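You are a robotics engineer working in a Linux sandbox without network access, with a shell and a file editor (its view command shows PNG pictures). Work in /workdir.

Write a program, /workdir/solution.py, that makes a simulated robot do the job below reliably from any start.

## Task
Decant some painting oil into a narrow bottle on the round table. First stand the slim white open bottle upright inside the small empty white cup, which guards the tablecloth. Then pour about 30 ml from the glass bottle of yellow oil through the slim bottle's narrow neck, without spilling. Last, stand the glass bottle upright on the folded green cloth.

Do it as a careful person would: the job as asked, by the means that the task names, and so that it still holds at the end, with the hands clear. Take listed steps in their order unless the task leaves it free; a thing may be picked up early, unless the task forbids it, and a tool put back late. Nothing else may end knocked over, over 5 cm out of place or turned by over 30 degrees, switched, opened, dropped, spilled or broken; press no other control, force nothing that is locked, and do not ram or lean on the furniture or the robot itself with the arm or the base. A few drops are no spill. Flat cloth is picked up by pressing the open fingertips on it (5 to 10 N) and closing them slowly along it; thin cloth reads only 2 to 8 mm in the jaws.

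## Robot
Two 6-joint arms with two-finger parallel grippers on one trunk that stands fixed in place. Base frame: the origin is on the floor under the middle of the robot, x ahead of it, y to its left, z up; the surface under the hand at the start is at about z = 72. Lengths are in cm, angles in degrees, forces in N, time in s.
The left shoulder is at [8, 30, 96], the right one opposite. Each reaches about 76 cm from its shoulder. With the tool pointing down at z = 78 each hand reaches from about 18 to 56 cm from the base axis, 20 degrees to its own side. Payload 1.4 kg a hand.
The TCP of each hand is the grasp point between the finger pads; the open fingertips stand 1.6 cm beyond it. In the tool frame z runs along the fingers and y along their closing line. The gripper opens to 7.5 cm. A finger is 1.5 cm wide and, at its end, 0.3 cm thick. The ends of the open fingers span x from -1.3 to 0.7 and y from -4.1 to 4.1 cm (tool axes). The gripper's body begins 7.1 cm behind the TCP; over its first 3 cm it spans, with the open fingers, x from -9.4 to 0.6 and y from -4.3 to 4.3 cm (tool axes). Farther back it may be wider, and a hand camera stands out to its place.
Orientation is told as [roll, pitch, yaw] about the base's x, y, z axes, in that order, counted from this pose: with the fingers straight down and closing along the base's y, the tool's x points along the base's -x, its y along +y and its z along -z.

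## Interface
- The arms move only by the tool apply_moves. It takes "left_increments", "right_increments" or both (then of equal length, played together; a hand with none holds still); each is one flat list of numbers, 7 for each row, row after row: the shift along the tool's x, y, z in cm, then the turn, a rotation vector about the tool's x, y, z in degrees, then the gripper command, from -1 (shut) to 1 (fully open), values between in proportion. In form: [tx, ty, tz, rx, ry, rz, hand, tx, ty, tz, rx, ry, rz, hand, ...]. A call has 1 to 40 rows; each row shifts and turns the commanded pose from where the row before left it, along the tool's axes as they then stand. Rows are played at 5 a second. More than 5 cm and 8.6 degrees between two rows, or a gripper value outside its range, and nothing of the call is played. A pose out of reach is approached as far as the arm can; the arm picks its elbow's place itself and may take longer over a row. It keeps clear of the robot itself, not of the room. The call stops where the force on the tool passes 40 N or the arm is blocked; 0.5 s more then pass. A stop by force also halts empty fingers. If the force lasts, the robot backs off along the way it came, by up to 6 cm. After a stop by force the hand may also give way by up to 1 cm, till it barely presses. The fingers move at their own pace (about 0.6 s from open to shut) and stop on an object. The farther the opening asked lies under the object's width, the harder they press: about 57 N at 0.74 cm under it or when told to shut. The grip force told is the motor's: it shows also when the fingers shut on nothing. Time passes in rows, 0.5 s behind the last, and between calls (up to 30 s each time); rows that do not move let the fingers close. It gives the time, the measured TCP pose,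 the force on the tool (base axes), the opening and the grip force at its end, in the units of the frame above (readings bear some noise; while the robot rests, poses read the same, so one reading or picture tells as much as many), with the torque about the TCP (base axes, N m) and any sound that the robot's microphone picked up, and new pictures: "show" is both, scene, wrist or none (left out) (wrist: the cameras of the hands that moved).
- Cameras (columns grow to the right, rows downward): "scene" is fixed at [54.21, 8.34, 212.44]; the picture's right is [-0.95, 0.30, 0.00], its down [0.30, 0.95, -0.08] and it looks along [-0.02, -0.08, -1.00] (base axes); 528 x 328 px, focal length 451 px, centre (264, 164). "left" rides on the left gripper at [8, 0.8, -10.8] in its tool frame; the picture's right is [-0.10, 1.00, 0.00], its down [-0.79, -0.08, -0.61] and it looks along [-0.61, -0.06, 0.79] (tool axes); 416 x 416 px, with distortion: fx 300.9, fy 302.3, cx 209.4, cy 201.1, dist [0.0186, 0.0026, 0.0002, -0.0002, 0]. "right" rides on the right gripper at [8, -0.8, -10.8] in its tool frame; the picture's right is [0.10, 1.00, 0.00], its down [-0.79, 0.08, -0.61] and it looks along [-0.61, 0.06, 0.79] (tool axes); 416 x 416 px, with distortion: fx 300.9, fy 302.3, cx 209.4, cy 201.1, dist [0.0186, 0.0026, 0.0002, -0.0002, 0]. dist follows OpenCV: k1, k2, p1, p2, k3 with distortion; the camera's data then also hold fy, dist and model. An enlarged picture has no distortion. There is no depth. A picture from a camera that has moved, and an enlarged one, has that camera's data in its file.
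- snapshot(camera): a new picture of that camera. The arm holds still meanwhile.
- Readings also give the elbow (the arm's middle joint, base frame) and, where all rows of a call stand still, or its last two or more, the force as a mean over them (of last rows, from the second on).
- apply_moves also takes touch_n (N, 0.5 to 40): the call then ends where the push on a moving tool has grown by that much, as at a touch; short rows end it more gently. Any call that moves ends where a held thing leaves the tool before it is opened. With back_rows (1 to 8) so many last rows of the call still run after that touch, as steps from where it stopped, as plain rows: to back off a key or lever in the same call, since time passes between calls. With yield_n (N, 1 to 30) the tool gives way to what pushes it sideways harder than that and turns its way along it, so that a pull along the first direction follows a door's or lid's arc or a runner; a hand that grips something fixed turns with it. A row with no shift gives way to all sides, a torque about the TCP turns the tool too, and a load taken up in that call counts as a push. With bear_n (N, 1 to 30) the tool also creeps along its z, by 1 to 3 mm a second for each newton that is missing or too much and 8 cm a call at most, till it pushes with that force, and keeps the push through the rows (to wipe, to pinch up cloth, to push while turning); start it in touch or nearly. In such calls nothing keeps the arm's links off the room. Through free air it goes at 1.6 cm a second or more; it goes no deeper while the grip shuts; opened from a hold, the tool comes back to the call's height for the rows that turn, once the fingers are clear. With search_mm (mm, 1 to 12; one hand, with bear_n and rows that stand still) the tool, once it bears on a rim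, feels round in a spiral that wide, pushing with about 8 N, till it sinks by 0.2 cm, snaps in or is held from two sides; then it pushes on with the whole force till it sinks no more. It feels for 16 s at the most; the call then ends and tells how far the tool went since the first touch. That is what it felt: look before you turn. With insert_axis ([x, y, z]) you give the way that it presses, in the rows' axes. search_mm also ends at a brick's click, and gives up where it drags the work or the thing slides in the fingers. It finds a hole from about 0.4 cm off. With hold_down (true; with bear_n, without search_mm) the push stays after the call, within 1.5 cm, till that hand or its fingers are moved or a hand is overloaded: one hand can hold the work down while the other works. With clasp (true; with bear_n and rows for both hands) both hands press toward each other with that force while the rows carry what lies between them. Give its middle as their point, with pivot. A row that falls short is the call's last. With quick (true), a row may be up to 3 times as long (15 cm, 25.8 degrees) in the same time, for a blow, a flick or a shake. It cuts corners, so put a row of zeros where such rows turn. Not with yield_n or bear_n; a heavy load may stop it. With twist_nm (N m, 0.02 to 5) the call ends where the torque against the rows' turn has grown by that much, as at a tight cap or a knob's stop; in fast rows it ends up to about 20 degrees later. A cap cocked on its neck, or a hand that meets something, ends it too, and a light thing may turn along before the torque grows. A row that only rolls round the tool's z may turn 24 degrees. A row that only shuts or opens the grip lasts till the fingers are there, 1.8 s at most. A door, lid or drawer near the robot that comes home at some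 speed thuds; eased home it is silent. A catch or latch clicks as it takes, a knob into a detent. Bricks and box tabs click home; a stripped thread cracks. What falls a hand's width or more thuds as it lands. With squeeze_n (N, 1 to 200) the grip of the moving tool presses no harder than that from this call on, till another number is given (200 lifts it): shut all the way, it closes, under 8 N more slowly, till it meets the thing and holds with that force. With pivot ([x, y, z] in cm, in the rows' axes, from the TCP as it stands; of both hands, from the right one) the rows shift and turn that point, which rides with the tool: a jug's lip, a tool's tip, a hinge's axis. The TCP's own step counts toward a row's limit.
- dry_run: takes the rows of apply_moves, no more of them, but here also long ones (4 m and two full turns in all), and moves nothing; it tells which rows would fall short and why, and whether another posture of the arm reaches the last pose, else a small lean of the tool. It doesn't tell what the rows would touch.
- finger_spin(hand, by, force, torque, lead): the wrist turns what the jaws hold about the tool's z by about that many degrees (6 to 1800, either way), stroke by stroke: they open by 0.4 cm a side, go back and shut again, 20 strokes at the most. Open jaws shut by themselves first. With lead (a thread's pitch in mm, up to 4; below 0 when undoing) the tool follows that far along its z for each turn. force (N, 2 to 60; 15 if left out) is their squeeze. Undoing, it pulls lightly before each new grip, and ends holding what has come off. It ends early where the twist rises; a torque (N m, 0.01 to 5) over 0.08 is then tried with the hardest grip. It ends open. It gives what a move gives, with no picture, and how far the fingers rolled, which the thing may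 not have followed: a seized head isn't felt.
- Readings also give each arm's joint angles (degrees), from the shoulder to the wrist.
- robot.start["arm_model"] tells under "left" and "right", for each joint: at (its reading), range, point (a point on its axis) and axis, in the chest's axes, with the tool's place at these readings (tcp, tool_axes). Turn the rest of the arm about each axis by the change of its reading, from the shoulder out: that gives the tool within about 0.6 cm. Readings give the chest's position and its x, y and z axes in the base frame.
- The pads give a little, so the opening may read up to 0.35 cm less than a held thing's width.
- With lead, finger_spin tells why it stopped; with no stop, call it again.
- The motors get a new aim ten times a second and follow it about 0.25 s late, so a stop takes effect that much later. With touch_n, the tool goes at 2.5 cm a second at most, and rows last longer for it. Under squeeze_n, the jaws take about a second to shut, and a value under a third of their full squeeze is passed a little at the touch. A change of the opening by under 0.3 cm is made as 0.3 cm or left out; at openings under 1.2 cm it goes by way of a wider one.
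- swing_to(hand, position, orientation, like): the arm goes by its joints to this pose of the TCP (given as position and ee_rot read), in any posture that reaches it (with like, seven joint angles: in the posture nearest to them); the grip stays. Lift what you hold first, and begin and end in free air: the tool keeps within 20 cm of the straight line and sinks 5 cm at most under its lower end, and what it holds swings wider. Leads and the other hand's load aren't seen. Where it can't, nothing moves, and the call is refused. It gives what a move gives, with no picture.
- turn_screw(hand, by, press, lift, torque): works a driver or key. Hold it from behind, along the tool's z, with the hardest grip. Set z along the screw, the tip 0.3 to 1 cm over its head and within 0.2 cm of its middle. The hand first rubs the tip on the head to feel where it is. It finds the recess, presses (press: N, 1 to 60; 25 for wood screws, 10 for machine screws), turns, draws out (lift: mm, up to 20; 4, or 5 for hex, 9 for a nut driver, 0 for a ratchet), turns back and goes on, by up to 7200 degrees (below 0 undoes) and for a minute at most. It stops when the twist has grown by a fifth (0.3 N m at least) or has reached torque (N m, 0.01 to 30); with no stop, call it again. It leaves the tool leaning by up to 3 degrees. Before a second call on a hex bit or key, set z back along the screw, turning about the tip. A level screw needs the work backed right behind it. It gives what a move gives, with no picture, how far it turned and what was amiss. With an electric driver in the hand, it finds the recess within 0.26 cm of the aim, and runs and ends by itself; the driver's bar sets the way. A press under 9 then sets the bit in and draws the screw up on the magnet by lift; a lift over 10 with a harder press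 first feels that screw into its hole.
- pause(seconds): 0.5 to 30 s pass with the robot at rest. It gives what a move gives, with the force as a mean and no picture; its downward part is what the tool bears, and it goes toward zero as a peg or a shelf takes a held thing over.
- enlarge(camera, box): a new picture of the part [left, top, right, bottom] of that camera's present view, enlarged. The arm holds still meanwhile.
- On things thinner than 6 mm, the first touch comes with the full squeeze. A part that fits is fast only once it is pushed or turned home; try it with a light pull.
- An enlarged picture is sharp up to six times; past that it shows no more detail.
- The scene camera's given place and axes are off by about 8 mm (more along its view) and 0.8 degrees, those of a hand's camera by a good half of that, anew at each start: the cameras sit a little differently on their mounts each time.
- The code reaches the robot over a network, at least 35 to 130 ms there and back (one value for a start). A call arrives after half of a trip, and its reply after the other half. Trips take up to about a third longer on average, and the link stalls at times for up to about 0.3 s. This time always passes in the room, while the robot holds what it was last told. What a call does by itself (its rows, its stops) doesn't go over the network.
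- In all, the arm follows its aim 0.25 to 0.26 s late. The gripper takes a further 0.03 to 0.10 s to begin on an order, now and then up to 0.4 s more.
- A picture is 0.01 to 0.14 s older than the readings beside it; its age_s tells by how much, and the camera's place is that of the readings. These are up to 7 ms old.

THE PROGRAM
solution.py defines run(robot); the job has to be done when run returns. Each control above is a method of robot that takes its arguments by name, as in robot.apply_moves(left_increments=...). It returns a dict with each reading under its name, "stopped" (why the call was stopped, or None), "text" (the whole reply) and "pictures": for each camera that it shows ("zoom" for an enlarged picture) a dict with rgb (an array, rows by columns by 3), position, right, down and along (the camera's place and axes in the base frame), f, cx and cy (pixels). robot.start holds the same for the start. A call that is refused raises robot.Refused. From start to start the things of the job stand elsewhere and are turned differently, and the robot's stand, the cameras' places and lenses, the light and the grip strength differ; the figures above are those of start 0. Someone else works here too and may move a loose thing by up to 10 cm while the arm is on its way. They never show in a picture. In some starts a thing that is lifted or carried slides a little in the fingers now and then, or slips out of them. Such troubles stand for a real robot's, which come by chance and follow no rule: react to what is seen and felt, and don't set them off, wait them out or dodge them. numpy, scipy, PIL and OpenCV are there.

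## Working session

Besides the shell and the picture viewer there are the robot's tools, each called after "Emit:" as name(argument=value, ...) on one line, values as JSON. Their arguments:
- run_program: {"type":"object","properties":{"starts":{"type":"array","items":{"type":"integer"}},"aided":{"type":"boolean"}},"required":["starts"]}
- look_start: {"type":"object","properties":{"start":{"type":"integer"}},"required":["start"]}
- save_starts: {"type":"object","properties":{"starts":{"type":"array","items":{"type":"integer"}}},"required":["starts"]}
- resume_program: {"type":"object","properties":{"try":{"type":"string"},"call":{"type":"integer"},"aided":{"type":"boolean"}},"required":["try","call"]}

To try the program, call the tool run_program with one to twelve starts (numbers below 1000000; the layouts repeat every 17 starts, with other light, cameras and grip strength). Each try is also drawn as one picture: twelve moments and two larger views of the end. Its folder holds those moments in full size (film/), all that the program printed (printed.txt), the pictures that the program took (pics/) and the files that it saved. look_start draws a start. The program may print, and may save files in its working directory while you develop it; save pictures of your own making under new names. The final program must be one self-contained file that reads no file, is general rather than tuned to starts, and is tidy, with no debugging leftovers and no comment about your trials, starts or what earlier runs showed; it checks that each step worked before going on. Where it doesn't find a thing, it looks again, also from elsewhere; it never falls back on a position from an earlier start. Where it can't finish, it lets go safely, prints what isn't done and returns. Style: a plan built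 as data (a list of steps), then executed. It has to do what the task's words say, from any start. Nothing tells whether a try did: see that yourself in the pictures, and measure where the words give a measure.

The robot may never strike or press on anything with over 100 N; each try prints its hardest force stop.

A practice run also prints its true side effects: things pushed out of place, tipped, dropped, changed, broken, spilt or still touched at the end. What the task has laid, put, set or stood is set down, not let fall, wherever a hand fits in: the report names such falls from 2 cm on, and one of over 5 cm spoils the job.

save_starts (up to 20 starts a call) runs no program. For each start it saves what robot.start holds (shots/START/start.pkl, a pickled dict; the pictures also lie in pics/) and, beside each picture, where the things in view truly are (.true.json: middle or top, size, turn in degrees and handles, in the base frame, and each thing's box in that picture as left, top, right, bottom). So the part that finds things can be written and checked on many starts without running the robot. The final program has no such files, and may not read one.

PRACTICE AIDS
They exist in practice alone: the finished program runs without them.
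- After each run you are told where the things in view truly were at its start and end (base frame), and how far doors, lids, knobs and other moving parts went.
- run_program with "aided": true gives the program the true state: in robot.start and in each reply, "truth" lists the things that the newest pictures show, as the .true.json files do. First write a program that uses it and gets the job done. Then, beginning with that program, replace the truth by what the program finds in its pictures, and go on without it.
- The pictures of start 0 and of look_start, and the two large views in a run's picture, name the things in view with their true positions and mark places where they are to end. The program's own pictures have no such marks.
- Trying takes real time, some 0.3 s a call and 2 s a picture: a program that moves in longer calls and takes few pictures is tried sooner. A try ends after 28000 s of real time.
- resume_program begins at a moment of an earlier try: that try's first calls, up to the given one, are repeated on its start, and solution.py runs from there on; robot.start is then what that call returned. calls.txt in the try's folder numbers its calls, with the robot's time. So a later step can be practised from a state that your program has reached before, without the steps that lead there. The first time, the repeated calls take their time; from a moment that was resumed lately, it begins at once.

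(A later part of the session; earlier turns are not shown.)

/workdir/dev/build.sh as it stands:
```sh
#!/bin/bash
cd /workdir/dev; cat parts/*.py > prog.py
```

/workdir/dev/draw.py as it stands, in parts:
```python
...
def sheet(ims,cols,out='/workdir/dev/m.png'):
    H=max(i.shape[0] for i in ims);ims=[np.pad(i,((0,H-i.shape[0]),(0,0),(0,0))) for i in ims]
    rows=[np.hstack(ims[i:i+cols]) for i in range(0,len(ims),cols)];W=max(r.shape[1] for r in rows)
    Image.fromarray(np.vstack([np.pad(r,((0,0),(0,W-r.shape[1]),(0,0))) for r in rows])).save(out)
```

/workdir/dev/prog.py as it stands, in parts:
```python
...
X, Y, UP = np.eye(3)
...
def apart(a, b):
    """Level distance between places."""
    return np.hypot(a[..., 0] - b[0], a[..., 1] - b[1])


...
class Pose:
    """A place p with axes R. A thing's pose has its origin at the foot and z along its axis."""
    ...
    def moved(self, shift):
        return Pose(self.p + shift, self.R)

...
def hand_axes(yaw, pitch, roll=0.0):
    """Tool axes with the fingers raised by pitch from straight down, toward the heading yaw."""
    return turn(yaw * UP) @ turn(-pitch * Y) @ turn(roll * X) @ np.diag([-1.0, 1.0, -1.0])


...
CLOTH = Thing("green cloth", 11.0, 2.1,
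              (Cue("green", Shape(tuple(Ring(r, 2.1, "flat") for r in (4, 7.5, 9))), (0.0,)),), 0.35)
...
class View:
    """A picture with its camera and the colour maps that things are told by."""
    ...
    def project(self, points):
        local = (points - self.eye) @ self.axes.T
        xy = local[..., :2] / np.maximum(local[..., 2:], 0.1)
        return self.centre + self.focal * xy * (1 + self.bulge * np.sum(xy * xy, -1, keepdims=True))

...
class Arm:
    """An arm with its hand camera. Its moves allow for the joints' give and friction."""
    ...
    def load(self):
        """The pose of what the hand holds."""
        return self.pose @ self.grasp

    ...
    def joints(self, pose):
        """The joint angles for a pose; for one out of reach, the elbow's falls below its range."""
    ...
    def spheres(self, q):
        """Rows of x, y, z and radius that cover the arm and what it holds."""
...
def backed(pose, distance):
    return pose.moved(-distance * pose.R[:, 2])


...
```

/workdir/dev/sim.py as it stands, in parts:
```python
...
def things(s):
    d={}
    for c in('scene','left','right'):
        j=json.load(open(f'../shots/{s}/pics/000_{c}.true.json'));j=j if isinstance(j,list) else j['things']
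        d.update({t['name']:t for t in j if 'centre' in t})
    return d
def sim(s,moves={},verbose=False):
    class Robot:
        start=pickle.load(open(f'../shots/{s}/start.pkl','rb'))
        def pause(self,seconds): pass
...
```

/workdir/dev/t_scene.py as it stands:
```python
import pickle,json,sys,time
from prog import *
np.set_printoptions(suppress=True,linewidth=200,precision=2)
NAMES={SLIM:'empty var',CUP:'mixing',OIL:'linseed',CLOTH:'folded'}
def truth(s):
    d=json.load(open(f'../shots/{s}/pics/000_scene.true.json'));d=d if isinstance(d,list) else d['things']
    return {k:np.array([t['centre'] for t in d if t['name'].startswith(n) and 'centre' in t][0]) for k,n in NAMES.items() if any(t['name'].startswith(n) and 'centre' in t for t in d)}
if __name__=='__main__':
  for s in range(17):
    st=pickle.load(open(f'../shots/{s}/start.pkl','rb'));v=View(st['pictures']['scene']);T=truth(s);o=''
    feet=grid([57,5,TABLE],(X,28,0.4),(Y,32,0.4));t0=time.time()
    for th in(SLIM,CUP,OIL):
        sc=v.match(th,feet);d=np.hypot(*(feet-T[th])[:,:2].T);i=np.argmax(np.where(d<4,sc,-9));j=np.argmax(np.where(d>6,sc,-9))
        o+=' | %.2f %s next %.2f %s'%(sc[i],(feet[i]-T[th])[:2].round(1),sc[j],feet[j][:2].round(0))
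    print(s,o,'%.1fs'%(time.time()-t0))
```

View /workdir/start0/pics/000_scene.png

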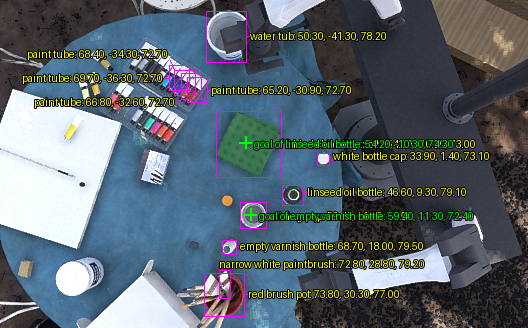

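```bash
cd /workdir/dev; ./build.sh; python t_arm.py 2>&1 | tail -17; nproc
```

```text
0  | 0.86 [-0.7 -0.1] next 0.69 [46.  9.] | 0.81 [-0.8  0.2] next 0.55 [ 82. -13.] | 0.87 [-1.1  0. ] next 0.00 [ 28. -35.] | 0.69 [-1.   0.2] next 0.29 [45. -2.] 7.1s
1  | 0.81 [ 0.8 -0.1] next 0.24 [76. 29.] | 0.87 [ 0.7 -0.5] next 0.48 [64. 26.] | 0.77 [ 0.4 -0.7] next 0.07 [75. 35.] | 0.72 [ 0.8 -0.8] next 0.32 [ 66. -14.] 5.8s
2  | 0.80 [ 0.8 -0.3] next 0.37 [58. 39.] | 0.86 [ 0.9 -0.5] next 0.51 [ 41. -33.] | 0.72 [ 1.  -0.7] next 0.05 [ 57. -32.] | 0.74 [ 0.8 -0.9] next 0.32 [ 72. -20.] 5.6s
3  | 0.81 [ 0.8 -0.2] next 0.29 [51. 33.] | 0.88 [ 0.8 -0.2] next 0.54 [64. -6.] | 0.73 [ 0.9 -0.3] next 0.07 [82. 26.] | 0.73 [0.5 0.1] next 0.30 [ 57. -13.] 5.7s
4  | 0.66 [-2.4  0.5] next 0.26 [ 42. -13.] | 0.81 [-2.8  0.5] next 0.56 [ 43. -34.] | 0.63 [-2.8  0.2] next 0.07 [76. 25.] | 0.66 [-1.8  0.5] next 0.34 [ 50. -14.] 5.2s
5  | 0.74 [0.2 0.8] next 0.18 [40. -5.] | 0.93 [0.8 0.8] next 0.57 [63. -6.] | 0.76 [1.  0.8] next 0.04 [ 30. -11.] | 0.71 [0.5 0.9] next 0.31 [ 55. -11.] 5.1s
6  | 0.96 [0.8 0.5] next 0.21 [61.  6.] | 0.81 [0.6 0. ] next 0.49 [ 79. -28.] | 0.79 [ 0.8 -0.2] next 0.04 [ 44. -35.] | 0.72 [ 1.1 -0. ] next 0.31 [67. -8.] 5.9s
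7  | 0.87 [ 1.1 -0.7] next 0.46 [78. 23.] | 0.73 [ 1.4 -0.7] next 0.54 [80. 24.] | 0.58 [ 1.  -0.5] next 0.03 [ 31. -27.] | 0.71 [ 1.6 -0.8] next 0.33 [ 57. -27.] 5.5s
8  | 0.92 [0.1 1.4] next 0.60 [51.  3.] | 0.81 [0.5 1.4] next 0.56 [79. 25.] | 0.62 [0.8 1. ] next 0.05 [57. 39.] | 0.62 [1.  1.5] next 0.34 [ 59. -16.] 5.1s
9  | 0.83 [-1.  -0.2] next 0.62 [58. -6.] | 0.80 [-1.   0.3] next 0.46 [ 78. -34.] | 0.87 [-0.8  0.3] next 0.04 [ 29. -24.] | 0.68 [-0.9  0.6] next 0.29 [ 61. -14.] 5.3s
10  | 0.67 [-2.  -1.7] next 0.48 [44.  1.] | 0.75 [-1.6 -1.9] next 0.50 [78. 22.] | 0.61 [-1.6 -1.5] next 0.04 [ 45. -35.] | 0.72 [-1.4 -1.5] next 0.37 [ 53. -28.] 5.7s
11  | 0.80 [-1.1  1.2] next 0.35 [62. 36.] | 0.80 [-0.6  1.8] next 0.50 [71. 12.] | 0.77 [-1.   1.6] next 0.04 [31.  3.] | 0.68 [-1.1  1.2] next 0.35 [ 57. -10.] 5.8s
12  | 0.91 [ 0.2 -0.4] next 0.21 [32. -2.] | 0.81 [ 0.2 -0.7] next 0.44 [75. 34.] | 0.66 [ 0.5 -0.1] next 0.03 [68. 25.] | 0.66 [0.1 0.2] next 0.35 [ 61. -16.] 5.2s
13  | 0.82 [0.8 1.1] next 0.26 [ 81. -31.] | 0.86 [0.5 1.2] next 0.57 [61. -3.] | 0.58 [0.6 0.9] next 0.04 [30. -8.] | 0.72 [-0.   1.1] next 0.34 [ 42. -10.] 5.4s
14  | 0.81 [0.5 0.5] next 0.29 [50. -1.] | 0.88 [0.5 0.8] next 0.48 [71.  9.] | 0.66 [0.3 0.5] next 0.08 [82. 27.] | 0.71 [-0.5  0.1] next 0.30 [50. -9.] 6.0s
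15  | 0.74 [-0.6  0.9] next 0.27 [81. 26.] | 0.90 [-1.   0.5] next 0.47 [66. 16.] | 0.63 [-0.8  0.4] next 0.05 [29.  9.] | 0.72 [-0.7  0.4] next 0.31 [ 46. -15.] 6.6s
16  | 0.89 [1.1 0.5] next 0.38 [50.  4.] | 0.85 [1.3 0.8] next 0.59 [80. 25.] | 0.90 [1.  0.4] next 0.06 [57. 39.] | 0.70 [1.3 0.8] next 0.33 [ 66. -14.] 6.0s
2
```

```bash
cd /workdir/dev; cat ../runs/014_start15/trace.txt | cut -c1-210 | head -120
```

```text
0 t0 ## find the things
1 t0 found ('oil bottle', array([49.,  1.])) ('cup', array([60.5,  6.5])) ('slim bottle', array([65., 16.])) ('green cloth', array([ 57.5, -16. ]))
1 t0 ## pick up the slim bottle
2 t13 l 8 at [50.4 18.9 91.5] err [-0.24  0.17 -0.34] dq [ 0.1 -0.   0.7 -0.2 -0.   0.1] sl 30 op 7.51
3 t13   see SLIM sc 0.84 q 0.96 (0.96 0.96) d [-0.74 -0.71 -0.04] lean [ 1.7 -2.4 -0. ] true-place [ 1.24 -0.09  0.04]
4 t17 l 11 at [57.2 15.8 89.5] err [-0.04  0.05 -0.03] dq [ 0.   0.1 -0.3  0.5 -0.   0. ] sl 34 op 7.51
5 t17   see SLIM sc 0.82 q 0.96 (0.96 0.82) d [ 0.32 -0.26  0.46] lean [-0.1  0.1 -0. ] true-place [ 0.92  0.17 -0.41]
6 t20 l 5 at [61.2 15.1 86.8] err [ 0.18 -0.19  0.34] dq [-0.1 -0.  -0.6  0.2 -0.  -0.1] sl 29 op 7.51
7 t20   see SLIM sc 0.71 q 0.89 (0.75 0.89) d [ 0.35 -0.01  0.05] lean [ 0.1  0.2 -0. ] true-place [ 0.57  0.18 -0.46]
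8 t22 l 5 at [65.  14.8 83.5] err [ 0.07 -0.23  0.5 ] dq [-0.2 -0.4 -0.1  0.   0.2  0.1] sl 23 op 7.51
9 t22   see SLIM sc 0.60 q 0.63 (0.35 0.63) d [0.24 0.03 0.07] lean [-0.2  0.1 -0. ] true-place [ 0.33  0.15 -0.54]
10 t24 l 1 at [65.3 15.  83.3] err [ 0.12 -0.06  0.3 ] dq [-0.1 -0.2 -0.1 -0.1  0.2 -0. ] sl 22 op 7.51
11 t29 GRIP 2.90 [-0.11  0.07 10.72] bend [ 1.81  1.57 -0.86]
12 t33 l 14 at [65.2 15.2 93.4] err [ 0.    0.13 -0.61] dq [ 0.1  0.8 -0.4  0.4 -0.1  0.2] sl 14 op 2.90
12 t33 ## stand the slim bottle in the cup
13 t38 r 15 at [55.5 -8.4 88.9] err [ 0.21 -0.05  0.16] dq [-0.1  0.  -0.3 -0.1  0.1 -0.2] sl 19 op 7.51
14 t38   see CUP sc 0.93 q 0.95 (0.95 0.07) d [ 0.71 -0.61  0.8 ] lean [ 2.4 -2.7 -0. ] true-place [ 0.19  0.21 -0.8 ]
15 t42 l 10 at [61.1  6.  94.4] err [-0.17  0.21 -0.6 ] dq [ 0.2 -0.   1.  -0.3 -0.1 -0.2] sl 15 op 2.90
16 t42   see CUP sc 0.94 q 0.98 (0.98 0.98) d [-0.04  0.07  0.05] lean [-0.3 -0.2  0. ] true-place [ 0.22  0.14 -0.86]
16 t42   see SLIM sc 0.41 q 0.64 (0.64 0.64) d [-0.02 -0.72  0.25] lean [-0.3  0.2  0. ] true-place [ 0.4   0.8  -1.05]
17 t45 l 2 at [61.4  6.3 94.7] err [-0.05 -0.11 -0.3 ] dq [-0.1  0.   0.6 -0.6  0.1 -0.3] sl 16 op 2.90
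18 t45   see CUP sc 0.93 q 0.97 (0.97 0.97) d [0.01 0.   0.08] lean [-0.4 -0.  -0. ] true-place [ 0.21  0.14 -0.94]
18 t45   see SLIM sc 0.44 q 0.58 (0.58 0.58) d [-0.05 -0.8  -0.01] lean [-0.2  0.3 -0. ] true-place [ 0.28  0.86 -0.8 ]
19 t48 l 1 at [61.3  6.9 94.9] err [-0.05  0.11 -0.16] dq [ 0.1  0.1  0.   0.2 -0.1  0.1] sl 17 op 2.90
20 t48   see CUP sc 0.93 q 0.99 (0.99 0.99) d [0.09 0.08 0.09] lean [-0.7  0.3 -0. ] true-place [ 0.12  0.06 -1.02]
20 t48   see SLIM sc 0.41 q 0.62 (0.62 0.66) d [-0.16 -1.2   0.36] lean [-0.  -0.1 -0. ] true-place [ 0.52  1.26 -1.1 ]
21 t52 l 9 at [61.5  6.7 85.1] err [ 0.13 -0.14  0.17] dq [-0.1  0.1 -0.3 -0.1  0.1  0. ] sl 24 op 2.90
22 t54 l 3 at [61.4  6.8 84.6] err [ 0.02 -0.    0.08] dq [ 0.1 -0.1  0.1 -0.  -0.3  0.1] sl 24 op 2.90
23 t55 l 3 at [61.4  6.8 84. ] err [ 0.08 -0.02 -0.13] dq [ 0.   0.4 -0.5  0.3  0.  -0.2] sl 24 op 2.90
24 t57 l 2 at [61.5  6.8 83.9] err [ 0.11 -0.03  0.13] dq [ 0.  -0.1  0.  -0.3 -0.1  0.2] sl 25 op 2.90
25 t58 l 3 at [61.5  6.8 83.8] err [ 0.14 -0.05  0.47] dq [-0.  -0.3 -0.4  0.4  0.2 -0.1] sl 25 op 2.90
26 t60 l 2 at [61.8  6.7 83.8] err [ 0.45 -0.11  0.87] dq [ 0.2 -0.5 -0.4 -0.4 -0.3  0.1] sl 25 op 2.90
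27 t62 l 3 at [61.8  6.8 83.8] err [-0.02  0.03  0.03] dq [ 0.  -0.1 -0.   0.2 -0.1  0.1] sl 25 op 2.90
29 t67 l 9 at [54.7  7.9 91. ] err [ 0.1  -0.15  0.33] dq [-0.1 -0.3  0.  -0.4 -0.1  0.2] sl 34 op 7.45
30 t67   see CUP sc 0.74 q 0.82 (0.82 0.82) d [-0.01 -0.17 -0.05] lean [-0.4  0.3 -0. ] true-place [ 0.13  0.23 -0.97]
30 t67   see NECK sc 0.69 q 0.76 (0.76 0.13) d [ 0.64 -0.04  0.1 ] lean [-0.2 -0.2  0. ] 
31 t73 l 21 at [31.  33.  99.1] err [-0.03  0.04  0.13] dq [ 0.1 -0.4  0.  -0.   0.  -0.1] sl 12 op 7.45
31 t73 ## pick up the oil bottle
32 t79 r 21 at [37.4 -6.2 91.6] err [-0.04 -0.   -0.26] dq [ 0.   0.4  0.   0.   0.1 -0. ] sl 42 op 7.51
33 t79   see OIL sc 0.57 q 0.68 (0.68 0.43) d [-0.4  -0.24  1.12] lean [2.9 0.  0. ] true-place [ 0.9  -0.36 -1.12]
34 t88 r 26 at [49.9 -6.5 87.4] err [-0.1   0.07  0.22] dq [ 0.2 -0.2 -0.5  0.9 -0.4 -0.1] sl 21 op 7.51
35 t88   see OIL sc 0.69 q 0.69 (0.69 0.69) d [ 0.72 -0.17 -0.74] lean [ 5.1 -0.9 -0. ] true-place [ 0.18 -0.19 -0.39]
36 t91 r 5 at [50.  -3.  83.3] err [0.01 0.05 0.16] dq [ 0.1 -0.5  0.3 -0.2 -0.5  0.2] sl 22 op 7.51
37 t91   see OIL sc 0.82 q 0.64 (0.64 0.64) d [-0.23  0.15  0.05] lean [ 0.4 -0.1  0. ] true-place [ 0.4  -0.34 -0.43]
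38 t94 r 5 at [49.1  0.6 79.8] err [-0.02 -0.1  -0.04] dq [-0.1 -0.1  0.5 -0.5  0.1  0.2] sl 16 op 7.51
39 t94   see OIL sc 0.64 q 0.98 (0.49 0.98) d [ 0.04 -0.16  0.23] lean [-0.  0. -0.] true-place [ 0.36 -0.18 -0.67]
40 t95 r 1 at [49.   0.5 79.9] err [-0.09 -0.06 -0.21] dq [-0.1  0.2  0.3 -0.3  0.2  0.1] sl 16 op 7.51
41 t98 GRIP 5.74 [ 0.03 -0.08  7.22] bend [ 1.98 -0.47  1.5 ]
42 t100 r 9 at [49.1  0.7 87. ] err [-0.06  0.15 -0.03] dq [ 0.1  0.1  0.2 -0.5  0.4  0. ] sl 16 op 5.74
43 t100   see COLLAR sc 0.98 q 0.99 (0.99 0.99) d [-0.12 -0.1   0.04] lean [-0.1 -0.  -0. ] 
43 t100 ## pour 30 ml into the slim bottle
44 t106 l 17 at [55.9 20.5 86.6] err [-0.03  0.03 -0.04] dq [-0.   0.  -0.   0.1  0.3 -0.2] sl 28 op 7.45
45 t106   see CUP sc 0.81 q 0.89 (0.89 0.52) d [-0.04  0.12 -0.71] lean [4.8 2.  0. ] true-place [ 0.17  0.11 -0.26]
45 t106   see NECK sc 0.52 q 0.83 (0.83 0.14) d [0.78 0.81 0.02] lean [-0.6  0.2  0. ] 
46 t106 STANCE 160 10 52 watch [-9.79 25.46 -0.14]
48 t119 r 46 at [68.3  3.6 90.6] err [ 0.12  0.03 -0.2 ] dq [ 0.1  0.4 -0.3 -0.2 -0.5 -0. ] sl 13 op 5.74
49 t119   see COLLAR sc 0.97 q 0.97 (0.97 0.97) d [ 0.04 -0.05  0.  ] lean [-0.  0. -0.] 
49 t119   see NECK sc 0.42 q 0.93 (0.93 0.07) d [-0.2   1.05  1.3 ] lean [ 1.6 -0.7  0. ] 
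49 t119 AIM gap [-0.94  0.76  4.15] tilt 52.3 mouth [61.69  6.84 89.8 ] true [-0.86  0.7   4.54] tilt 53
50 t119   see COLLAR sc 0.55 q 0.66 (0.66 0.59) d [-0.06 -0.08  0.12] lean [0.3 0.1 0.3] 
50 t119 GAUGE tilt 52.3 level -2.91 head -3.36 V0skew 163.6 off [ 0.26 -0.12 -2.05] full/skew None None 
51 t124 r 4 at [68.4  4.4 91.2] err [ 0.16 -0.13  0.14] dq [-0.1  0.1 -0.4  0.3 -0.1  0. ] sl 15 op 5.74
52 t124   see COLLAR sc 0.99 q 0.96 (0.96 0.96) d [ 0.03 -0.03  0.03] lean [-0.  0. -0.] 
52 t124   see NECK sc 0.23 q 1.00 (1.00 1.00) d [-0.19  0.24  0.04] lean [ 1.2 -0.5  0. ] 
52 t124 AIM gap [-0.75  0.21  4.23] tilt 57.1 mouth [61.5   7.08 89.85] true [-0.61  0.19  4.57] tilt 58
53 t124   see COLLAR sc 0.61 q 0.65 (0.65 0.65) d [ 0.07 -0.02 -0.08] lean [0.1 0.1 0.1] 
53 t124 GAUGE tilt 57.1 level -2.52 head -2.76 V0skew 164.9 off [ 0.34 -0.14 -2.13] full/skew 163.60 0.00 poured -1.3
54 t127 r 4 at [68.2  4.6 90.5] err [-0.08 -0.12 -0.37] dq [-0.1  0.1  0.3  0.1  0.2  0.1] sl 17 op 5.74
55 t127   see COLLAR sc 0.88 q 0.96 (0.96 0.96) d [0.04 0.02 0.01] lean [-0.  0. -0.] 
55 t127   see NECK sc 0.56 q 0.92 (0.92 0.92) d [-0.03 -0.05 -0.02] lean [ 1.7 -0.7  0. ] 
55 t127 AIM gap [-0.3   0.08  3.02] tilt 61.5 mouth [61.47  7.04 89.82] true [-0.15 -0.01  3.3 ] tilt 62
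56 t127   see COLLAR sc 0.67 q 0.64 (0.64 0.64) d [ 0.07  0.13 -0.14] lean [-0.2 -0.3 -0.3] 
56 t127 GAUGE tilt 61.5 level -2.12 head -2.13 V0skew 166.7 off [ 0.4  -0.01 -2.27] full/skew 162.17 0.75 poured -1.9
57 t130 r 4 at [68.4  4.8 91.1] err [-0.03  0.26  0.45] dq [ 0.3 -0.3 -0.1 -0.3 -0.3  0.1] sl 18 op 5.74
58 t130   see COLLAR sc 0.92 q 0.92 (0.92 0.92) d [ 0.01 -0.08  0.07] lean [-0.  0. -0.] 
58 t130   see NECK sc 0.30 q 0.97 (0.97 0.97) d [-0.17  0.1   0.04] lean [ 1.2 -1.1  0. ] 
58 t130 AIM gap [-0.36 -0.18  2.79] tilt 67.4 mouth [61.3   7.13 89.86] true [-0.29 -0.21  3.07] tilt 68
59 t130   see COLLAR sc 0.58 q 0.59 (0.59 0.62) d [ 0.08  0.05 -0.06] lean [-0.1 -0.1 -0.2] 
59 t130 GAUGE tilt 67.4 level -1.54 head -1.25 V0skew 170.0 off [ 0.49  0.04 -2.34] full/skew 158.65 2.00 poured -2.2
60 t133 r 4 at [68.2  4.6 90.2] err [-0.07  0.02 -0.27] dq [ 0.   0.1 -0.   0.4 -0.   0.1] sl 19 op 5.71
61 t133   see COLLAR sc 0.93 q 0.90 (0.90 0.90) d [ 0.02 -0.06  0.12] lean [-0.  0. -0.] 
61 t133   see NECK sc 0.55 q 0.84 (0.84 0.84) d [-0.02 -0.06 -0.04] lean [ 1.6 -0.7  0. ] 
61 t133 AIM gap [-0.27 -0.03  1.57] tilt 71.5 mouth [61.28  7.07 89.82] true [-0.13 -0.12  1.77] tilt 72
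62 t133   see COLLAR sc 0.72 q 0.60 (0.60 0.58) d [ 0.04  0.03 -0.07] lean [-0.1 -0.1 -0.1] 
62 t133 GAUGE tilt 71.5 level -1.15 head -0.65 V0skew 169.9 off [ 0.53  0.07 -2.4 ] full/skew 156.30 2.75 poured 1.7
63 t135 r 2 at [68.5  4.4 90.5] err [ 0.15 -0.22  0.26] dq [-0.2 -0.2 -0.   0.  -0.  -0.3] sl 20 op 5.74
64 t135   see COLLAR sc 0.94 q 0.86 (0.86 0.86) d [-0.05  0.08 -0.07] lean [-0.   0.  -0.1] 
64 t135   see NECK sc 0.51 q 0.87 (0.87 0.87) d [-0.04 -0.08 -0.01] lean [ 1.3 -0.8  0. ] 
64 t135 AIM gap [-0.51  0.05  1.42] tilt 75.3 mouth [61.24  6.99 89.81] true [-0.3  -0.1   1.47] tilt 76
65 t135   see COLLAR sc 0.65 q 0.57 (0.57 0.57) d [ 0.03  0.01 -0.04] lean [-0.  -0.2  0.1] 
65 t135 GAUGE tilt 75.3 level -0.75 head -0.11 V0skew 171.0 off [ 0.55  0.07 -2.45] full/skew 158.37 2.25 poured 0.5
66 t135   see COLLAR sc 0.84 q 0.85 (0.85 0.85) d [-0.07  0.11 -0.11] lean [-0.   0.  -0.1] 
66 t135   see NECK sc 0.49 q 0.87 (0.87 0.87) d [-0.03  0.03 -0.04] lean [ 1.3 -0.8  0. ] 
66 t135 AIM gap [-0.44 -0.02  1.35] tilt 75.4 mouth [61.22  7.02 89.77] true [-0.3  -0.11  1.47] tilt 76
67 t138 r 2 at [68.1  4.5 90.3] err [-0.27  0.1  -0.27] dq [ 0.2 -0.2  0.8 -0.5 -0.   0. ] sl 21 op 5.74
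68 t138   see COLLAR sc 0.90 q 0.85 (0.85 0.51) d [ 0.13 -0.18  0.08] lean [-0.  0. -0.] 
68 t138   see NECK sc 0.57 q 0.86 (0.86 0.86) d [ 0.02 -0.1  -0.  ] lean [ 1.1 -0.8  0. ] 
68 t138 AIM gap [-0.14  0.05  1.03] tilt 76.9 mouth [61.24  6.92 89.77] true [ 0.03 -0.06  1.11] tilt 78
69 t138   see COLLAR sc 0.72 q 0.60 (0.60 0.60) d [0.02 0.03 0.1 ] lean [-0.  -0.1  0. ] 
69 t138 GAUGE tilt 76.9 level -0.63 head 0.07 V0skew 169.3 off [ 0.58  0.1  -2.35] full/skew 157.89 2.25 poured 2.0
70 t140 r 2 at [68.3  4.6 90.6] err [ 0.02  0.1  -0.1 ] dq [ 0.1  0.2 -0.3  0.1 -0.1  0.1] sl 21 op 5.74
71 t140   see COLLAR sc 0.93 q 0.87 (0.87 0.87) d [-0.09  0.06 -0.06] lean [-0.   0.  -0.1] 
71 t140   see NECK sc 0.49 q 0.91 (0.91 0.91) d [-0.08  0.18  0.04] lean [ 1.3 -0.8  0. ] 
71 t140 AIM gap [-0.31  0.    1.  ] tilt 78.9 mouth [61.16  7.1  89.81] true [-0.15 -0.15  1.06] tilt 80
72 t140   see COLLAR sc 0.64 q 0.57 (0.57 0.62) d [-0.08 -0.03 -0.04] lean [0. 0. 0.] 
72 t140 GAUGE tilt 78.9 level -0.43 head 0.36 V0skew 169.2 off [ 0.49  0.07 -2.39] full/skew 157.89 2.25 poured 2.2
73 t142 r 1 at [68.2  4.6 91.1] err [-0.04  0.    0.09] dq [ 0.  -0.2  0.3 -0.3 -0.  -0.1] sl 21 op 5.74
74 t142   see COLLAR sc 0.89 q 0.82 (0.82 0.82) d [-0.08  0.11  0.08] lean [-0.   0.  -0.1] 
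74 t142   see NECK sc 0.46 q 0.81 (0.81 0.86) d [-0.03 -0.09 -0.02] lean [ 2.1 -0.5  0. ] 
74 t142 AIM gap [-0.15 -0.16  1.37] tilt 80.6 mouth [61.13  7.02 89.78] true [ 0.01 -0.3   1.53] tilt 81
75 t142   see COLLAR sc 0.68 q 0.60 (0.60 0.55) d [ 0.18  0.02 -0.01] lean [ 0.  -0.   0.1] 
75 t142 GAUGE tilt 80.6 level -0.28 head 0.58 V0skew 168.7 off [ 0.67  0.09 -2.4 ] full/skew 157.89 2.25 poured 2.9
76 t144 r 1 at [68.4  4.6 91.2] err [0.04 0.13 0.3 ] dq [ 0.  -0.  -0.5  0.2  0.2 -0. ] sl 21 op 5.71
77 t144   see COLLAR sc 0.89 q 0.86 (0.86 0.86) d [ 0.06 -0.14 -0.04] lean [-0.   0.  -0.1] 
77 t144   see NECK sc 0.39 q 0.87 (0.87 0.87) d [ 0.1  -0.14  0.01] lean [ 2.1 -0.6  0. ] 
77 t144 AIM gap [-0.26 -0.09  1.43] tilt 80.6 mouth [61.22  6.88 89.79] true [-0.08 -0.3   1.53] tilt 81
78 t144   see COLLAR sc 0.56 q 0.58 (0.58 0.58) d [-0.02 -0.05 -0.01] lean [-0.  -0.1  0.1] 
78 t144 GAUGE tilt 80.6 level -0.32 head 0.54 V0skew 166.3 off [ 0.65  0.04 -2.41] full/skew 157.89 2.25 poured 5.4
79 t146 r 1 at [68.4  4.4 90.9] err [ 0.01 -0.09 -0.05] dq [-0.1  0.   0.1 -0.2  0.1 -0. ] sl 21 op 5.71
80 t146   see COLLAR sc 0.95 q 0.80 (0.80 0.80) d [0.02 0.04 0.02] lean [-0.  0. -0.] 
```

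```bash
cd /workdir/dev; python - <<'E'
import json
j=json.load(open('../shots/0/pics/000_scene.true.json'));j=j if isinstance(j,list) else j['things']
for t in j: print({k:v for k,v in t.items() if k!='box'})
E
ls ../runs/014_start15; cat ../runs/014_start15/printed.txt | tail -20; tail -30 ../runs/014_start15/trace.txt | cut -c1-200
```

```text
{'name': 'empty varnish bottle', 'centre': [68.7, 18.0, 79.5], 'size': [3.0, 3.0, 15.0], 'yaw': -38.0, 'tilt': 0, 'foot_top_z': [72.0, 87.0]}
{'name': 'mixing cup', 'top': [59.4, 11.3, 72.4], 'size': [4.1, 4.1], 'yaw': -166.0}
{'name': 'linseed oil bottle', 'centre': [46.6, 9.3, 79.1], 'size': [5.8, 5.7, 14.3], 'yaw': 124.0, 'tilt': 0, 'foot_top_z': [72.0, 86.3]}
{'name': 'folded cleaning cloth', 'centre': [54.2, -10.3, 73.0], 'size': [16.1, 16.8, 2.0], 'yaw': -43.0, 'tilt': 0, 'foot_top_z': [71.9, 74.1]}
{'name': 'water tub', 'centre': [50.3, -41.3, 78.2], 'size': [12.7, 12.4, 12.4], 'yaw': -153.0, 'tilt': 0, 'foot_top_z': [72.0, 84.4]}
{'name': 'mixing cup', 'centre': [59.4, 11.3, 75.5], 'size': [7.4, 7.2, 7.0], 'yaw': -166.0, 'tilt': 0, 'foot_top_z': [72.0, 79.0]}
{'name': 'paint tube', 'centre': [65.2, -30.9, 72.7], 'size': [2.3, 1.7, 9.4], 'yaw': 130.0, 'tilt': 85, 'foot_top_z': [71.4, 74.0]}
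{'name': 'paint tube', 'centre': [66.8, -32.6, 72.7], 'size': [2.3, 1.7, 9.4], 'yaw': 130.0, 'tilt': 85, 'foot_top_z': [71.4, 74.0]}
{'name': 'white bottle cap', 'centre': [33.9, 1.4, 73.1], 'size': [3.4, 3.4, 2.2], 'yaw': -135.0, 'tilt': 0, 'foot_top_z': [72.0, 74.2]}
{'name': 'tube cap', 'centre': [68.8, -27.8, 73.1], 'size': [1.4, 1.4, 1.2], 'yaw': 130.0, 'tilt': 85, 'foot_top_z': [72.4, 73.9]}
{'name': 'paint tube', 'centre': [68.4, -34.3, 72.7], 'size': [2.3, 1.7, 9.4], 'yaw': 130.0, 'tilt': 85, 'foot_top_z': [71.4, 74.0]}
{'name': 'narrow white paintbrush', 'centre': [72.8, 28.8, 79.2], 'size': [2.8, 0.9, 16.5], 'yaw': -157.0, 'tilt': 36, 'foot_top_z': [71.8, 86.6]}
{'name': 'tube cap', 'centre': [70.4, -29.6, 73.1], 'size': [1.4, 1.4, 1.2], 'yaw': 130.0, 'tilt': 85, 'foot_top_z': [72.4, 73.9]}
{'name': 'paint tube', 'centre': [69.7, -36.3, 72.7], 'size': [2.3, 1.7, 9.4], 'yaw': 130.0, 'tilt': 85, 'foot_top_z': [71.4, 74.0]}
{'name': 'tube cap', 'centre': [72.0, -31.3, 73.1], 'size': [1.4, 1.4, 1.2], 'yaw': 130.0, 'tilt': 85, 'foot_top_z': [72.4, 73.9]}
{'name': 'red brush pot', 'centre': [73.8, 30.3, 77.0], 'size': [11.1, 11.1, 10.0], 'yaw': -135.0, 'tilt': 0, 'foot_top_z': [72.0, 82.0]}
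calls.txt
film
film.png
pics
printed.txt
solution.py
trace.pkl
trace.txt
find the things
pick up the slim bottle
stand the slim bottle in the cup
pick up the oil bottle
pour 30 ml into the slim bottle
stand the oil bottle on the cloth
take the hands clear
121 t174 r 1 at [68.4  4.5 91.2] err [ 0.05 -0.08  0.01] dq [-0.1 -0.  -0.1  0.3  0.   0.1] sl 21 op 5.71
122 t174   see COLLAR sc 0.92 q 0.79 (0.79 0.79) d [ 0.01 -0.01 -0.05] lean [-0.   0.  -0.1] 
122 t174   see NECK sc 0.34 q 0.94 (0.94 0.94) d [ 0.05 -0.05  0.01] lean [ 1.9 -0.5  0. ] 
122 t174 AIM gap [-0.31  0.02  1.22] tilt 82.7 mouth [61.21  6.87 89.75] true [-0.25 -0.18  1.38] tilt 83
123 t174   see COLLAR sc 0.53 q 0.57 (0.51 0.57) d [-0.03 -0.   -0.07] lean [-0.  -0.1  0.1] 
123 t174 GAUGE tilt 82.7 level -0.42 head 0.52 V0skew 146.9 off [ 0.75  0.03 -2.39] full/skew 157.89 2.25 poured 25.3
124 t176 r 1 at [68.4  4.5 91.4] err [-0.01  0.05  0.15] dq [ 0.1 -0.1  0.1 -0.4 -0.1 -0. ] sl 21 op 5.71
125 t176   see COLLAR sc 0.86 q 0.86 (0.86 0.86) d [ 0.06  0.05 -0.01] lean [-0.  0. -0.] 
125 t176   see NECK sc 0.34 q 1.00 (1.00 1.00) d [-0.07  0.12  0.01] lean [ 1.8 -0.6  0. ] 
125 t176 AIM gap [-0.38  0.05  1.3 ] tilt 83.2 mouth [61.14  7.   89.76] true [-0.26 -0.18  1.35] tilt 84
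126 t176   see COLLAR sc 0.57 q 0.58 (0.58 0.59) d [ 0.04 -0.01  0.01] lean [-0.  -0.1  0.1] 
126 t176 GAUGE tilt 83.2 level -0.42 head 0.54 V0skew 143.9 off [ 0.79  0.03 -2.38] full/skew 157.89 2.25 poured 28.3
127 t179 r 4 at [68.4  4.6 90. ] err [ 0.08  0.02 -0.27] dq [-0.   0.5 -0.7  0.7  0.1 -0.2] sl 20 op 5.71
129 t181   see COLLAR sc 0.53 q 0.57 (0.57 0.40) d [-0.13 -0.06  0.01] lean [ 0.  -0.1  0.1] 
129 t181 GAUGE tilt 74.8 level -1.28 head -0.66 V0skew 144.1 off [ 0.66 -0.03 -2.38] full/skew 157.89 2.25 poured 27.7
130 t184 r 10 at [67.5  4.9 92.4] err [ 0.03 -0.03  0.42] dq [-0.  -0.4  0.1 -0.1 -0.1  0. ] sl 12 op 5.71
130 t184 ## stand the oil bottle on the cloth
131 t190 r 22 at [ 57.5 -15.6  87.2] err [-0.03  0.16 -0.03] dq [ 0.2 -0.2  0.6 -0.8 -0.1  0.3] sl 14 op 5.71
132 t190 found ('green cloth', array([ 57.5, -17. ]))
133 t190   see COLLAR sc 0.95 q 0.98 (0.98 0.98) d [-0.04  0.09 -0.01] lean [-0.1  0.  -0. ] 
134 t194 r 4 at [ 57.2 -15.7  82.3] err [-0.29  0.09 -0.14] dq [ 0.1 -0.2  0.8 -0.2  0.   0.1] sl 14 op 5.71
135 t195 r 2 at [ 57.4 -15.9  82.1] err [-0.12 -0.13  0.01] dq [-0.2 -0.2  0.4  0.1  0.1 -0.2] sl 14 op 5.71
136 t196 r 2 at [ 57.7 -16.   82.1] err [ 0.18 -0.17  0.42] dq [-0.2 -0.4  0.  -0.1  0.2  0.1] sl 14 op 5.71
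137 t198 r 2 at [ 57.7 -15.9  82. ] err [ 0.18 -0.14  0.78] dq [-0.2 -0.8  0.2 -0.1  0.5  0.1] sl 14 op 5.71
138 t200 r 3 at [ 57.7 -16.   81.9] err [-0.02 -0.06 -0.11] dq [-0.1  0.2 -0.3  0.4 -0.1 -0.1] sl 14 op 5.71
140 t204 r 9 at [ 56.3 -23.4  87.8] err [-0.04  0.04 -0.68] dq [ 0.1  0.8 -0.1 -0.1 -0.3  0.3] sl 21 op 7.51
141 t204   see OIL sc 0.89 q 0.71 (0.71 0.69) d [ 0.07  0.06 -0.25] lean [ 0.9 -0.8 -0. ] true-place [ 0.32  0.58 -0.54]
141 t204 ## take the hands clear
142 t210 l 16 at [31.1 33.1 99.2] err [0.11 0.06 0.19] dq [ 0.2  0.2 -0.7  0.5 -0.2  0.3] sl 7 op 7.45
143 t215 r 22 at [ 30.9 -32.9  99.4] err [-0.09  0.11  0.41] dq [ 0.1 -0.1 -0.8  1.   0.3 -0.1] sl 9 op 7.51
```

```bash
cd /workdir/dev; python brief.py 016; cat t_gauge.py; cat gz.py; cat draw.py
```

```text
===== 016_start0 ['25', 't55']
   11 t27 GRIP 2.89 [-0.05  0.03 10.49] bend [ 1.62  0.53 -1.09]
       raise Trouble("the slim bottle does not line up with the cup")
   prog.Trouble: the slim bottle does not line up with the cup
   minq {'SLIM': '0.58@18 sc0.32', 'CUP': '0.99@14 sc0.91'}
===== 016_start1 ['82', 't158']
   11 t26 GRIP 2.90 [-0.11  0.18 10.54] bend [ 3.14 -1.52 -2.8 ]
   33 t74 MOVED empty varnish bottle [56.2 15.8 80. ] -> [57.  16.4 79.9] tilt 0
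   46 t108 GRIP 5.63 [-0.07  0.07  7.4 ] bend [3.79 1.79 3.88]
   51 t116 STANCE 155 20 52 watch [-9.04 28.13  0.86]
   81 t155    TEXT stopped in row 3 (right hand): the arm was blocked; the commanded pose is now the measured one
       raise Trouble(reply["stopped"] or f"the {self.side} hand did not get there")
   prog.Trouble: stopped in row 3 (right hand): the arm was blocked; the commanded pose is now the measured one
   minq {'SLIM': '0.48@16 sc0.46', 'CUP': '0.84@35 sc0.68', 'NECK': '0.79@50 sc0.17', 'OIL': '0.62@42 sc0.51', 'COLLAR': '0.57@70 sc0.66'}
   gauge 52:179 57:169 62:88 66:177 72:181 75:180 77:181 79:184 79:182 | full/skew 177.33 0.50 poured -1.6
   true gap mean [-0.37 -0.17  1.28] min [-0.5  -0.29  0.91] max [-0.23 -0.    1.47] true-own [ 0.12 -0.16  0.16  1.07]
===== 016_start2 ['57', 't131']
   11 t27 GRIP 2.91 [ 0.04 -0.01 10.54] bend [ 0.24  0.65 -0.39]
   41 t101 GRIP 5.70 [-0.03  0.08  7.47] bend [-1.64 -1.3  -3.47]
   46 t109 STANCE 165 10 52 watch [-12.04  24.08  -0.37]
       raise Trouble(f"the {thing.name} is not where it was expected")
   prog.Trouble: the oil bottle's collar is not where it was expected
   minq {'SLIM': '0.59@16 sc0.37', 'CUP': '0.84@30 sc0.69', 'NECK': '0.72@45 sc0.58', 'OIL': '0.77@39 sc0.71', 'COLLAR': '0.42@56 sc0.48'}
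   gauge 52:168 57:167 1:1 | full/skew',s.full,s.skew,'poured %.1f'%(s.full-volume_below(r[0]+s.skew,r[1])) if s.full else '');return r
   true gap mean [-0.2  -0.01  3.62] min [-0.2  -0.01  3.62] max [-0.2  -0.01  3.62] true-own [-0.03 -0.01  0.19 -1.1 ]
===== 016_start3 ['37', 't90']
   11 t30 GRIP 2.92 [ 0.12  0.05 10.44] bend [ 0.53  2.68 -0.57]
       raise Trouble(f"the {self.side} hand's way is out of reach")
   prog.Trouble: the right hand's way is out of reach
   minq {'SLIM': '0.48@16 sc0.37', 'CUP': '0.88@31 sc0.65', 'NECK': '0.84@31 sc0.69', 'OIL': '0.74@37 sc0.77'}
===== 016_start4 ['16', 't46']
   11 t30 GRIP 2.91 [ 0.05 -0.15 10.28] bend [ 0.37 -1.9  -0.69]
       raise Trouble(f"the {thing.name} is not where it was expected")
   prog.Trouble: the slim bottle is not where it was expected
   minq {'SLIM': '0.37@16 sc0.33', 'CUP': '0.90@14 sc0.94'}
===== 016_start5 ['22', 't51']
   11 t28 GRIP 2.91 [-0.12 -0.01 10.65] bend [-2.3   1.36  1.09]
       raise Trouble(f"the {thing.name} is not where it was expected")
   prog.Trouble: the slim bottle is not where it was expected
   minq {'SLIM': '0.39@22 sc0.36', 'CUP': '1.00@16 sc0.92'}
"""t_gauge.py RUN...: redo the gauge pictures in sequence."""
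from replay import *
import re
ims=[];every=int(sys.argv[1])
for run in sys.argv[2:]:
    R=load(run.replace('/','_start'));f=glob.glob('/workdir/runs/'+run.replace('/','_start')+'*/trace.txt')[0]
    T={int(l.split()[0]):l for l in open(f) if 'GAUGE tilt' in l and l[0].isdigit()};last=np.zeros(3);out=[];k=0
    for r in R:
        if r['pic']['f']<500 or not r['marks']: continue
        m=r['marks'][0];v=View(r['pic'],Pose(*r['corr']));E=Pose(*m['expected']);first=k==0
        load_=E.moved(-last) if not first else None
        half=1.8 if first else 0.7
        try: s=v.locate(BAND,E,E.at(12.1),(0.3,0.3,0.5,float(__import__('os').environ.get('LEAN',2))),(v.axes[0],half,0.06),(v.axes[1],half,0.06))
        except Trouble: out.append('FAIL');k+=1;continue
        B=s.seen;L=oil_level(v,B);sc=v.match(BAND,B.p[None],B.R)[0]
        if r['n'] in T:
            off=np.array([float(x) for x in re.findall(r'-?\d+\.?\d*',T[r['n']].split('off')[1].split(']')[0])])
            z=off[2]+(B.at(12.1)-Pose(*m['seen']).at(12.1))[2]
        else: z=np.nan
        out.append('%.0f:%.0f z%.2f q%.2f/%.2f'%(E.tilt,volume_below(E.tilt,L),z,s.quality,sc))
        if k%every==0:
            kk=2;im=overlay(r['pic'],v,[(BAND.shape,B,(255,0,0))],kk);u=(415-v.project(B.at(12.1)))*kk;a,b=np.clip(u-160,0,416*kk-320).astype(int);im=np.ascontiguousarray(im[b:b+320,a:a+320]);cv2.putText(im,'%s %d'%(run,r['n']),(3,16),0,.55,(255,255,0),2);ims.append(im)
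        k+=1
    print(run,' | '.join(out))
sheet(ims,5)
"""gz.py cols RUN=n,n ...: collar close-ups from gauge pictures, with and without the outline"""
import sys
from replay import *
ims=[]
for a in sys.argv[2:]:
    run,ns=a.lstrip('r').split('=');R=load(run.replace('/','_start'))
    for r in select(R,ns.split(',')):
        if not any(m.get('thing')=='COLLAR' for m in r['marks']): continue
        if a[0]=='r': redo(r)
        v=View(r['pic'],Pose(*r['corr']));B=Pose(*r['marks'][0]['seen']);c=v.project(B.at(12.1));k=2.5
        im=draw(r,k);c=(415-c)*k;x,y=np.clip(c-200,0,416*k-400).astype(int);im=np.ascontiguousarray(im[y:y+400,x:x+400]);cv2.putText(im,'%s %d q%.2f'%(run,r['n'],r['marks'][0]['q']),(3,16),0,.55,(255,255,0),2);ims.append(im)
sheet(ims,int(sys.argv[1]))
from prog import *
from PIL import Image
from scipy.spatial.transform import Rotation as Rot
def tool_pose(r,h): return Pose(r[h+'_position'],Rot.from_euler('xyz',r[h+'_ee_rot'],degrees=True).as_matrix()@np.diag([-1.,1,-1]))
def overlay(pic,v,items,k=2,text=''):
    im=cv2.resize(np.ascontiguousarray(pic['rgb']),None,fx=k,fy=k,interpolation=cv2.INTER_CUBIC)
    for shape,pose,col in items:
        if isinstance(shape,np.ndarray): P=pose@shape
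        else:
            P,N,L=(a[0] for a in shape.outline((pose.inverse()@v.eye)[None]));P=pose@P[L>0]
        for u in (v.project(P)+0.5)*k-0.5:
            if np.abs(u).max()<5000: cv2.circle(im,tuple(int(x) for x in np.round(u*4)),5,col,-1,cv2.LINE_AA,2)
    if im.shape[0]==im.shape[1]: im=np.ascontiguousarray(im[::-1,::-1])
    cv2.putText(im,text,(3,16),0,0.55,(0,0,0),3);cv2.putText(im,text,(3,16),0,0.55,(255,255,0),1)
    return im
def sheet(ims,cols,out='/workdir/dev/m.png'):
    H=max(i.shape[0] for i in ims);ims=[np.pad(i,((0,H-i.shape[0]),(0,0),(0,0))) for i in ims]
    rows=[np.hstack(ims[i:i+cols]) for i in range(0,len(ims),cols)];W=max(r.shape[1] for r in rows)
    Image.fromarray(np.vstack([np.pad(r,((0,0),(0,W-r.shape[1]),(0,0))) for r in rows])).save(out)
```

```bash
cd /workdir/dev; cat > t_clut.py <<'E'
import pickle,json
from prog import *
from draw import *
from sim import things
ims=[]
for name in ('red brush pot','water tub'):
  for s in range(17):
    st=pickle.load(open(f'../shots/{s}/start.pkl','rb'));p=st['pictures']['scene'];v=View(p);t=things(s).get(name)
    if not t: print(s,name,'none');continue
    u=v.project(np.array(t['centre'])).round().astype(int)+45
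    im=np.pad(p['rgb'],((90,90),(90,90),(0,0)))[u[1]:u[1]+90,u[0]:u[0]+90]
    im=np.ascontiguousarray(cv2.resize(im,None,fx=1.7,fy=1.7,interpolation=cv2.INTER_CUBIC));cv2.putText(im,'%d %d,%d'%(s,*t['centre'][:2]),(2,12),0,.45,(255,255,0),1);ims.append(im)
sheet(ims,9)
E
python t_clut.py; grep -n "TEXT\|left the tool" ../runs/017_start1/trace.txt ../runs/017_start1/printed.txt ../runs/017_start1/calls.txt | cut -c1-400
```

```text
11 red brush pot none
../runs/017_start1/printed.txt:23:prog.Trouble: stopped in row 8 (right hand): the held thing left the tool; the commanded pose is now the measured onegrep: ../runs/017_start1/trace.txt: No such file or directory
```

View /workdir/dev/m.png

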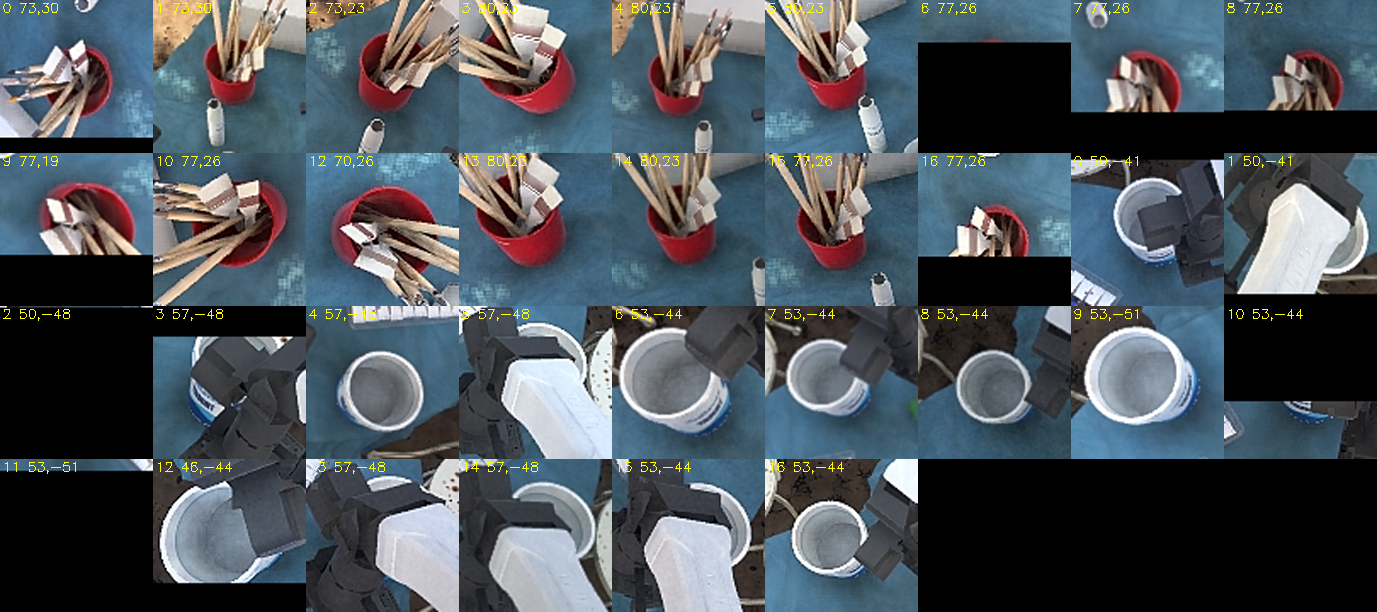

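```bash
cd /workdir/dev; cat > t_put.py <<'E'
import pickle,json
from prog import *
from sim import things
from t_scene import truth
for s in range(17):
    class Robot: start=pickle.load(open(f'../shots/{s}/start.pkl','rb'))
    if s==0: a=Arm(Robot,'right');a.opening=7.5
    T=truth(s);tub=np.array(things(s)['water tub']['centre']);c=np.array([*T[CLOTH][:2],74.1]);o=''
    for yaw in range(0,171,15):
        P=Pose(c+7.4*UP,hand_axes(yaw+180,42-90));Ps=[P,P.moved(6*UP),backed(P,8).moved(0*UP)]
        qs=[a.joints(p) for p in Ps];sl=min(map(a.slack,qs));S=np.vstack([a.spheres(q) for q in qs])
        out,over=apart(S[:,:3],tub)-6.3,S[:,2]-84.4;g=(np.where(out>0,np.hypot(out,np.maximum(over,0)),np.maximum(out,over))-S[:,3]).min()
        o+=' %3d:%s'%(yaw,'%2.0f/%-3.0f'%(sl,g) if sl>0 else '  -   ')
    print('%2d'%s,c[:2].round(),tub[:2].round(),o)
E
python t_put.py
```

```text
 0 [ 54. -10.] [ 50. -41.]    0:  -     15:  -     30:  -     45:  -     60:  -     75:  -     90:19/6   105:  -    120:  -    135:  -    150:  -    165:  -   
 1 [ 54. -14.] [ 50. -41.]    0:  -     15:  -     30:  -     45:  -     60:  -     75: 4/2    90:18/2   105:  -    120:  -    135:  -    150:  -    165:  -   
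 2 [ 60. -17.] [ 50. -48.]    0:  -     15:  -     30:  -     45:  -     60:  -     75: 9/8    90:  -    105:  -    120:  -    135:  -    150:  -    165:  -   
 3 [ 51. -23.] [ 57. -48.]    0:  -     15:  -     30:  -     45:  -     60:  -     75:22/2    90: 9/1   105:  -    120:  -    135:  -    150:  -    165:  -   
 4 [ 60. -21.] [ 57. -48.]    0:  -     15:  -     30:  -     45:  -     60:  -     75:15/3    90:  -    105:  -    120:  -    135:  -    150:  -    165:  -   
 5 [ 48. -21.] [ 57. -48.]    0:  -     15:  -     30:  -     45:  -     60:  -     75:19/6    90:18/4   105:  -    120:  -    135:  -    150:  -    165:  -   
 6 [ 58. -16.] [ 54. -45.]    0:  -     15:  -     30:  -     45:  -     60:  -     75: 7/4    90:  -    105:  -    120:  -    135:  -    150:  -    165:  -   
 7 [ 46. -22.] [ 54. -45.]    0:  -     15:  -     30:  -     45:  -     60:  -     75:22/1    90:19/-1  105:  -    120:  -    135:  -    150:  -    165:  -   
 8 [ 49. -22.] [ 54. -45.]    0:  -     15:  -     30:  -     45:  -     60:  -     75:21/-1   90:15/-1  105:  -    120:  -    135:  -    150:  -    165:  -   
 9 [ 63. -26.] [ 54. -52.]    0:  -     15:  -     30:  -     45:  -     60: 0/2    75:  -     90:  -    105:  -    120:  -    135:  -    150:  -    165:  -   
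10 [ 62. -20.] [ 54. -45.]    0:  -     15:  -     30:  -     45:  -     60:  -     75:10/2    90:  -    105:  -    120:  -    135:  -    150:  -    165:  -   
11 [ 62. -21.] [ 54. -52.]    0:  -     15:  -     30:  -     45:  -     60:  -     75: 8/7    90:  -    105:  -    120:  -    135:  -    150:  -    165:  -   
12 [ 49. -16.] [ 47. -45.]    0:  -     15:  -     30:  -     45:  -     60:  -     75: 7/4    90:28/4   105:  -    120:  -    135:  -    150:  -    165:  -   
13 [ 47. -22.] [ 57. -48.]    0:  -     15:  -     30:  -     45:  -     60:  -     75:20/6    90:19/4   105:  -    120:  -    135:  -    150:  -    165:  -   
14 [ 60. -15.] [ 57. -48.]    0:  -     15:  -     30:  -     45:  -     60:  -     75: 6/8    90:  -    105:  -    120:  -    135:  -    150:  -    165:  -   
15 [ 58. -16.] [ 54. -45.]    0:  -     15:  -     30:  -     45:  -     60:  -     75: 8/4    90:  -    105:  -    120:  -    135:  -    150:  -    165:  -   
16 [ 55. -17.] [ 54. -45.]    0:  -     15:  -     30:  -     45:  -     60:  -     75: 9/3    90:13/3   105:  -    120:  -    135:  -    150:  -    165:  -   
```

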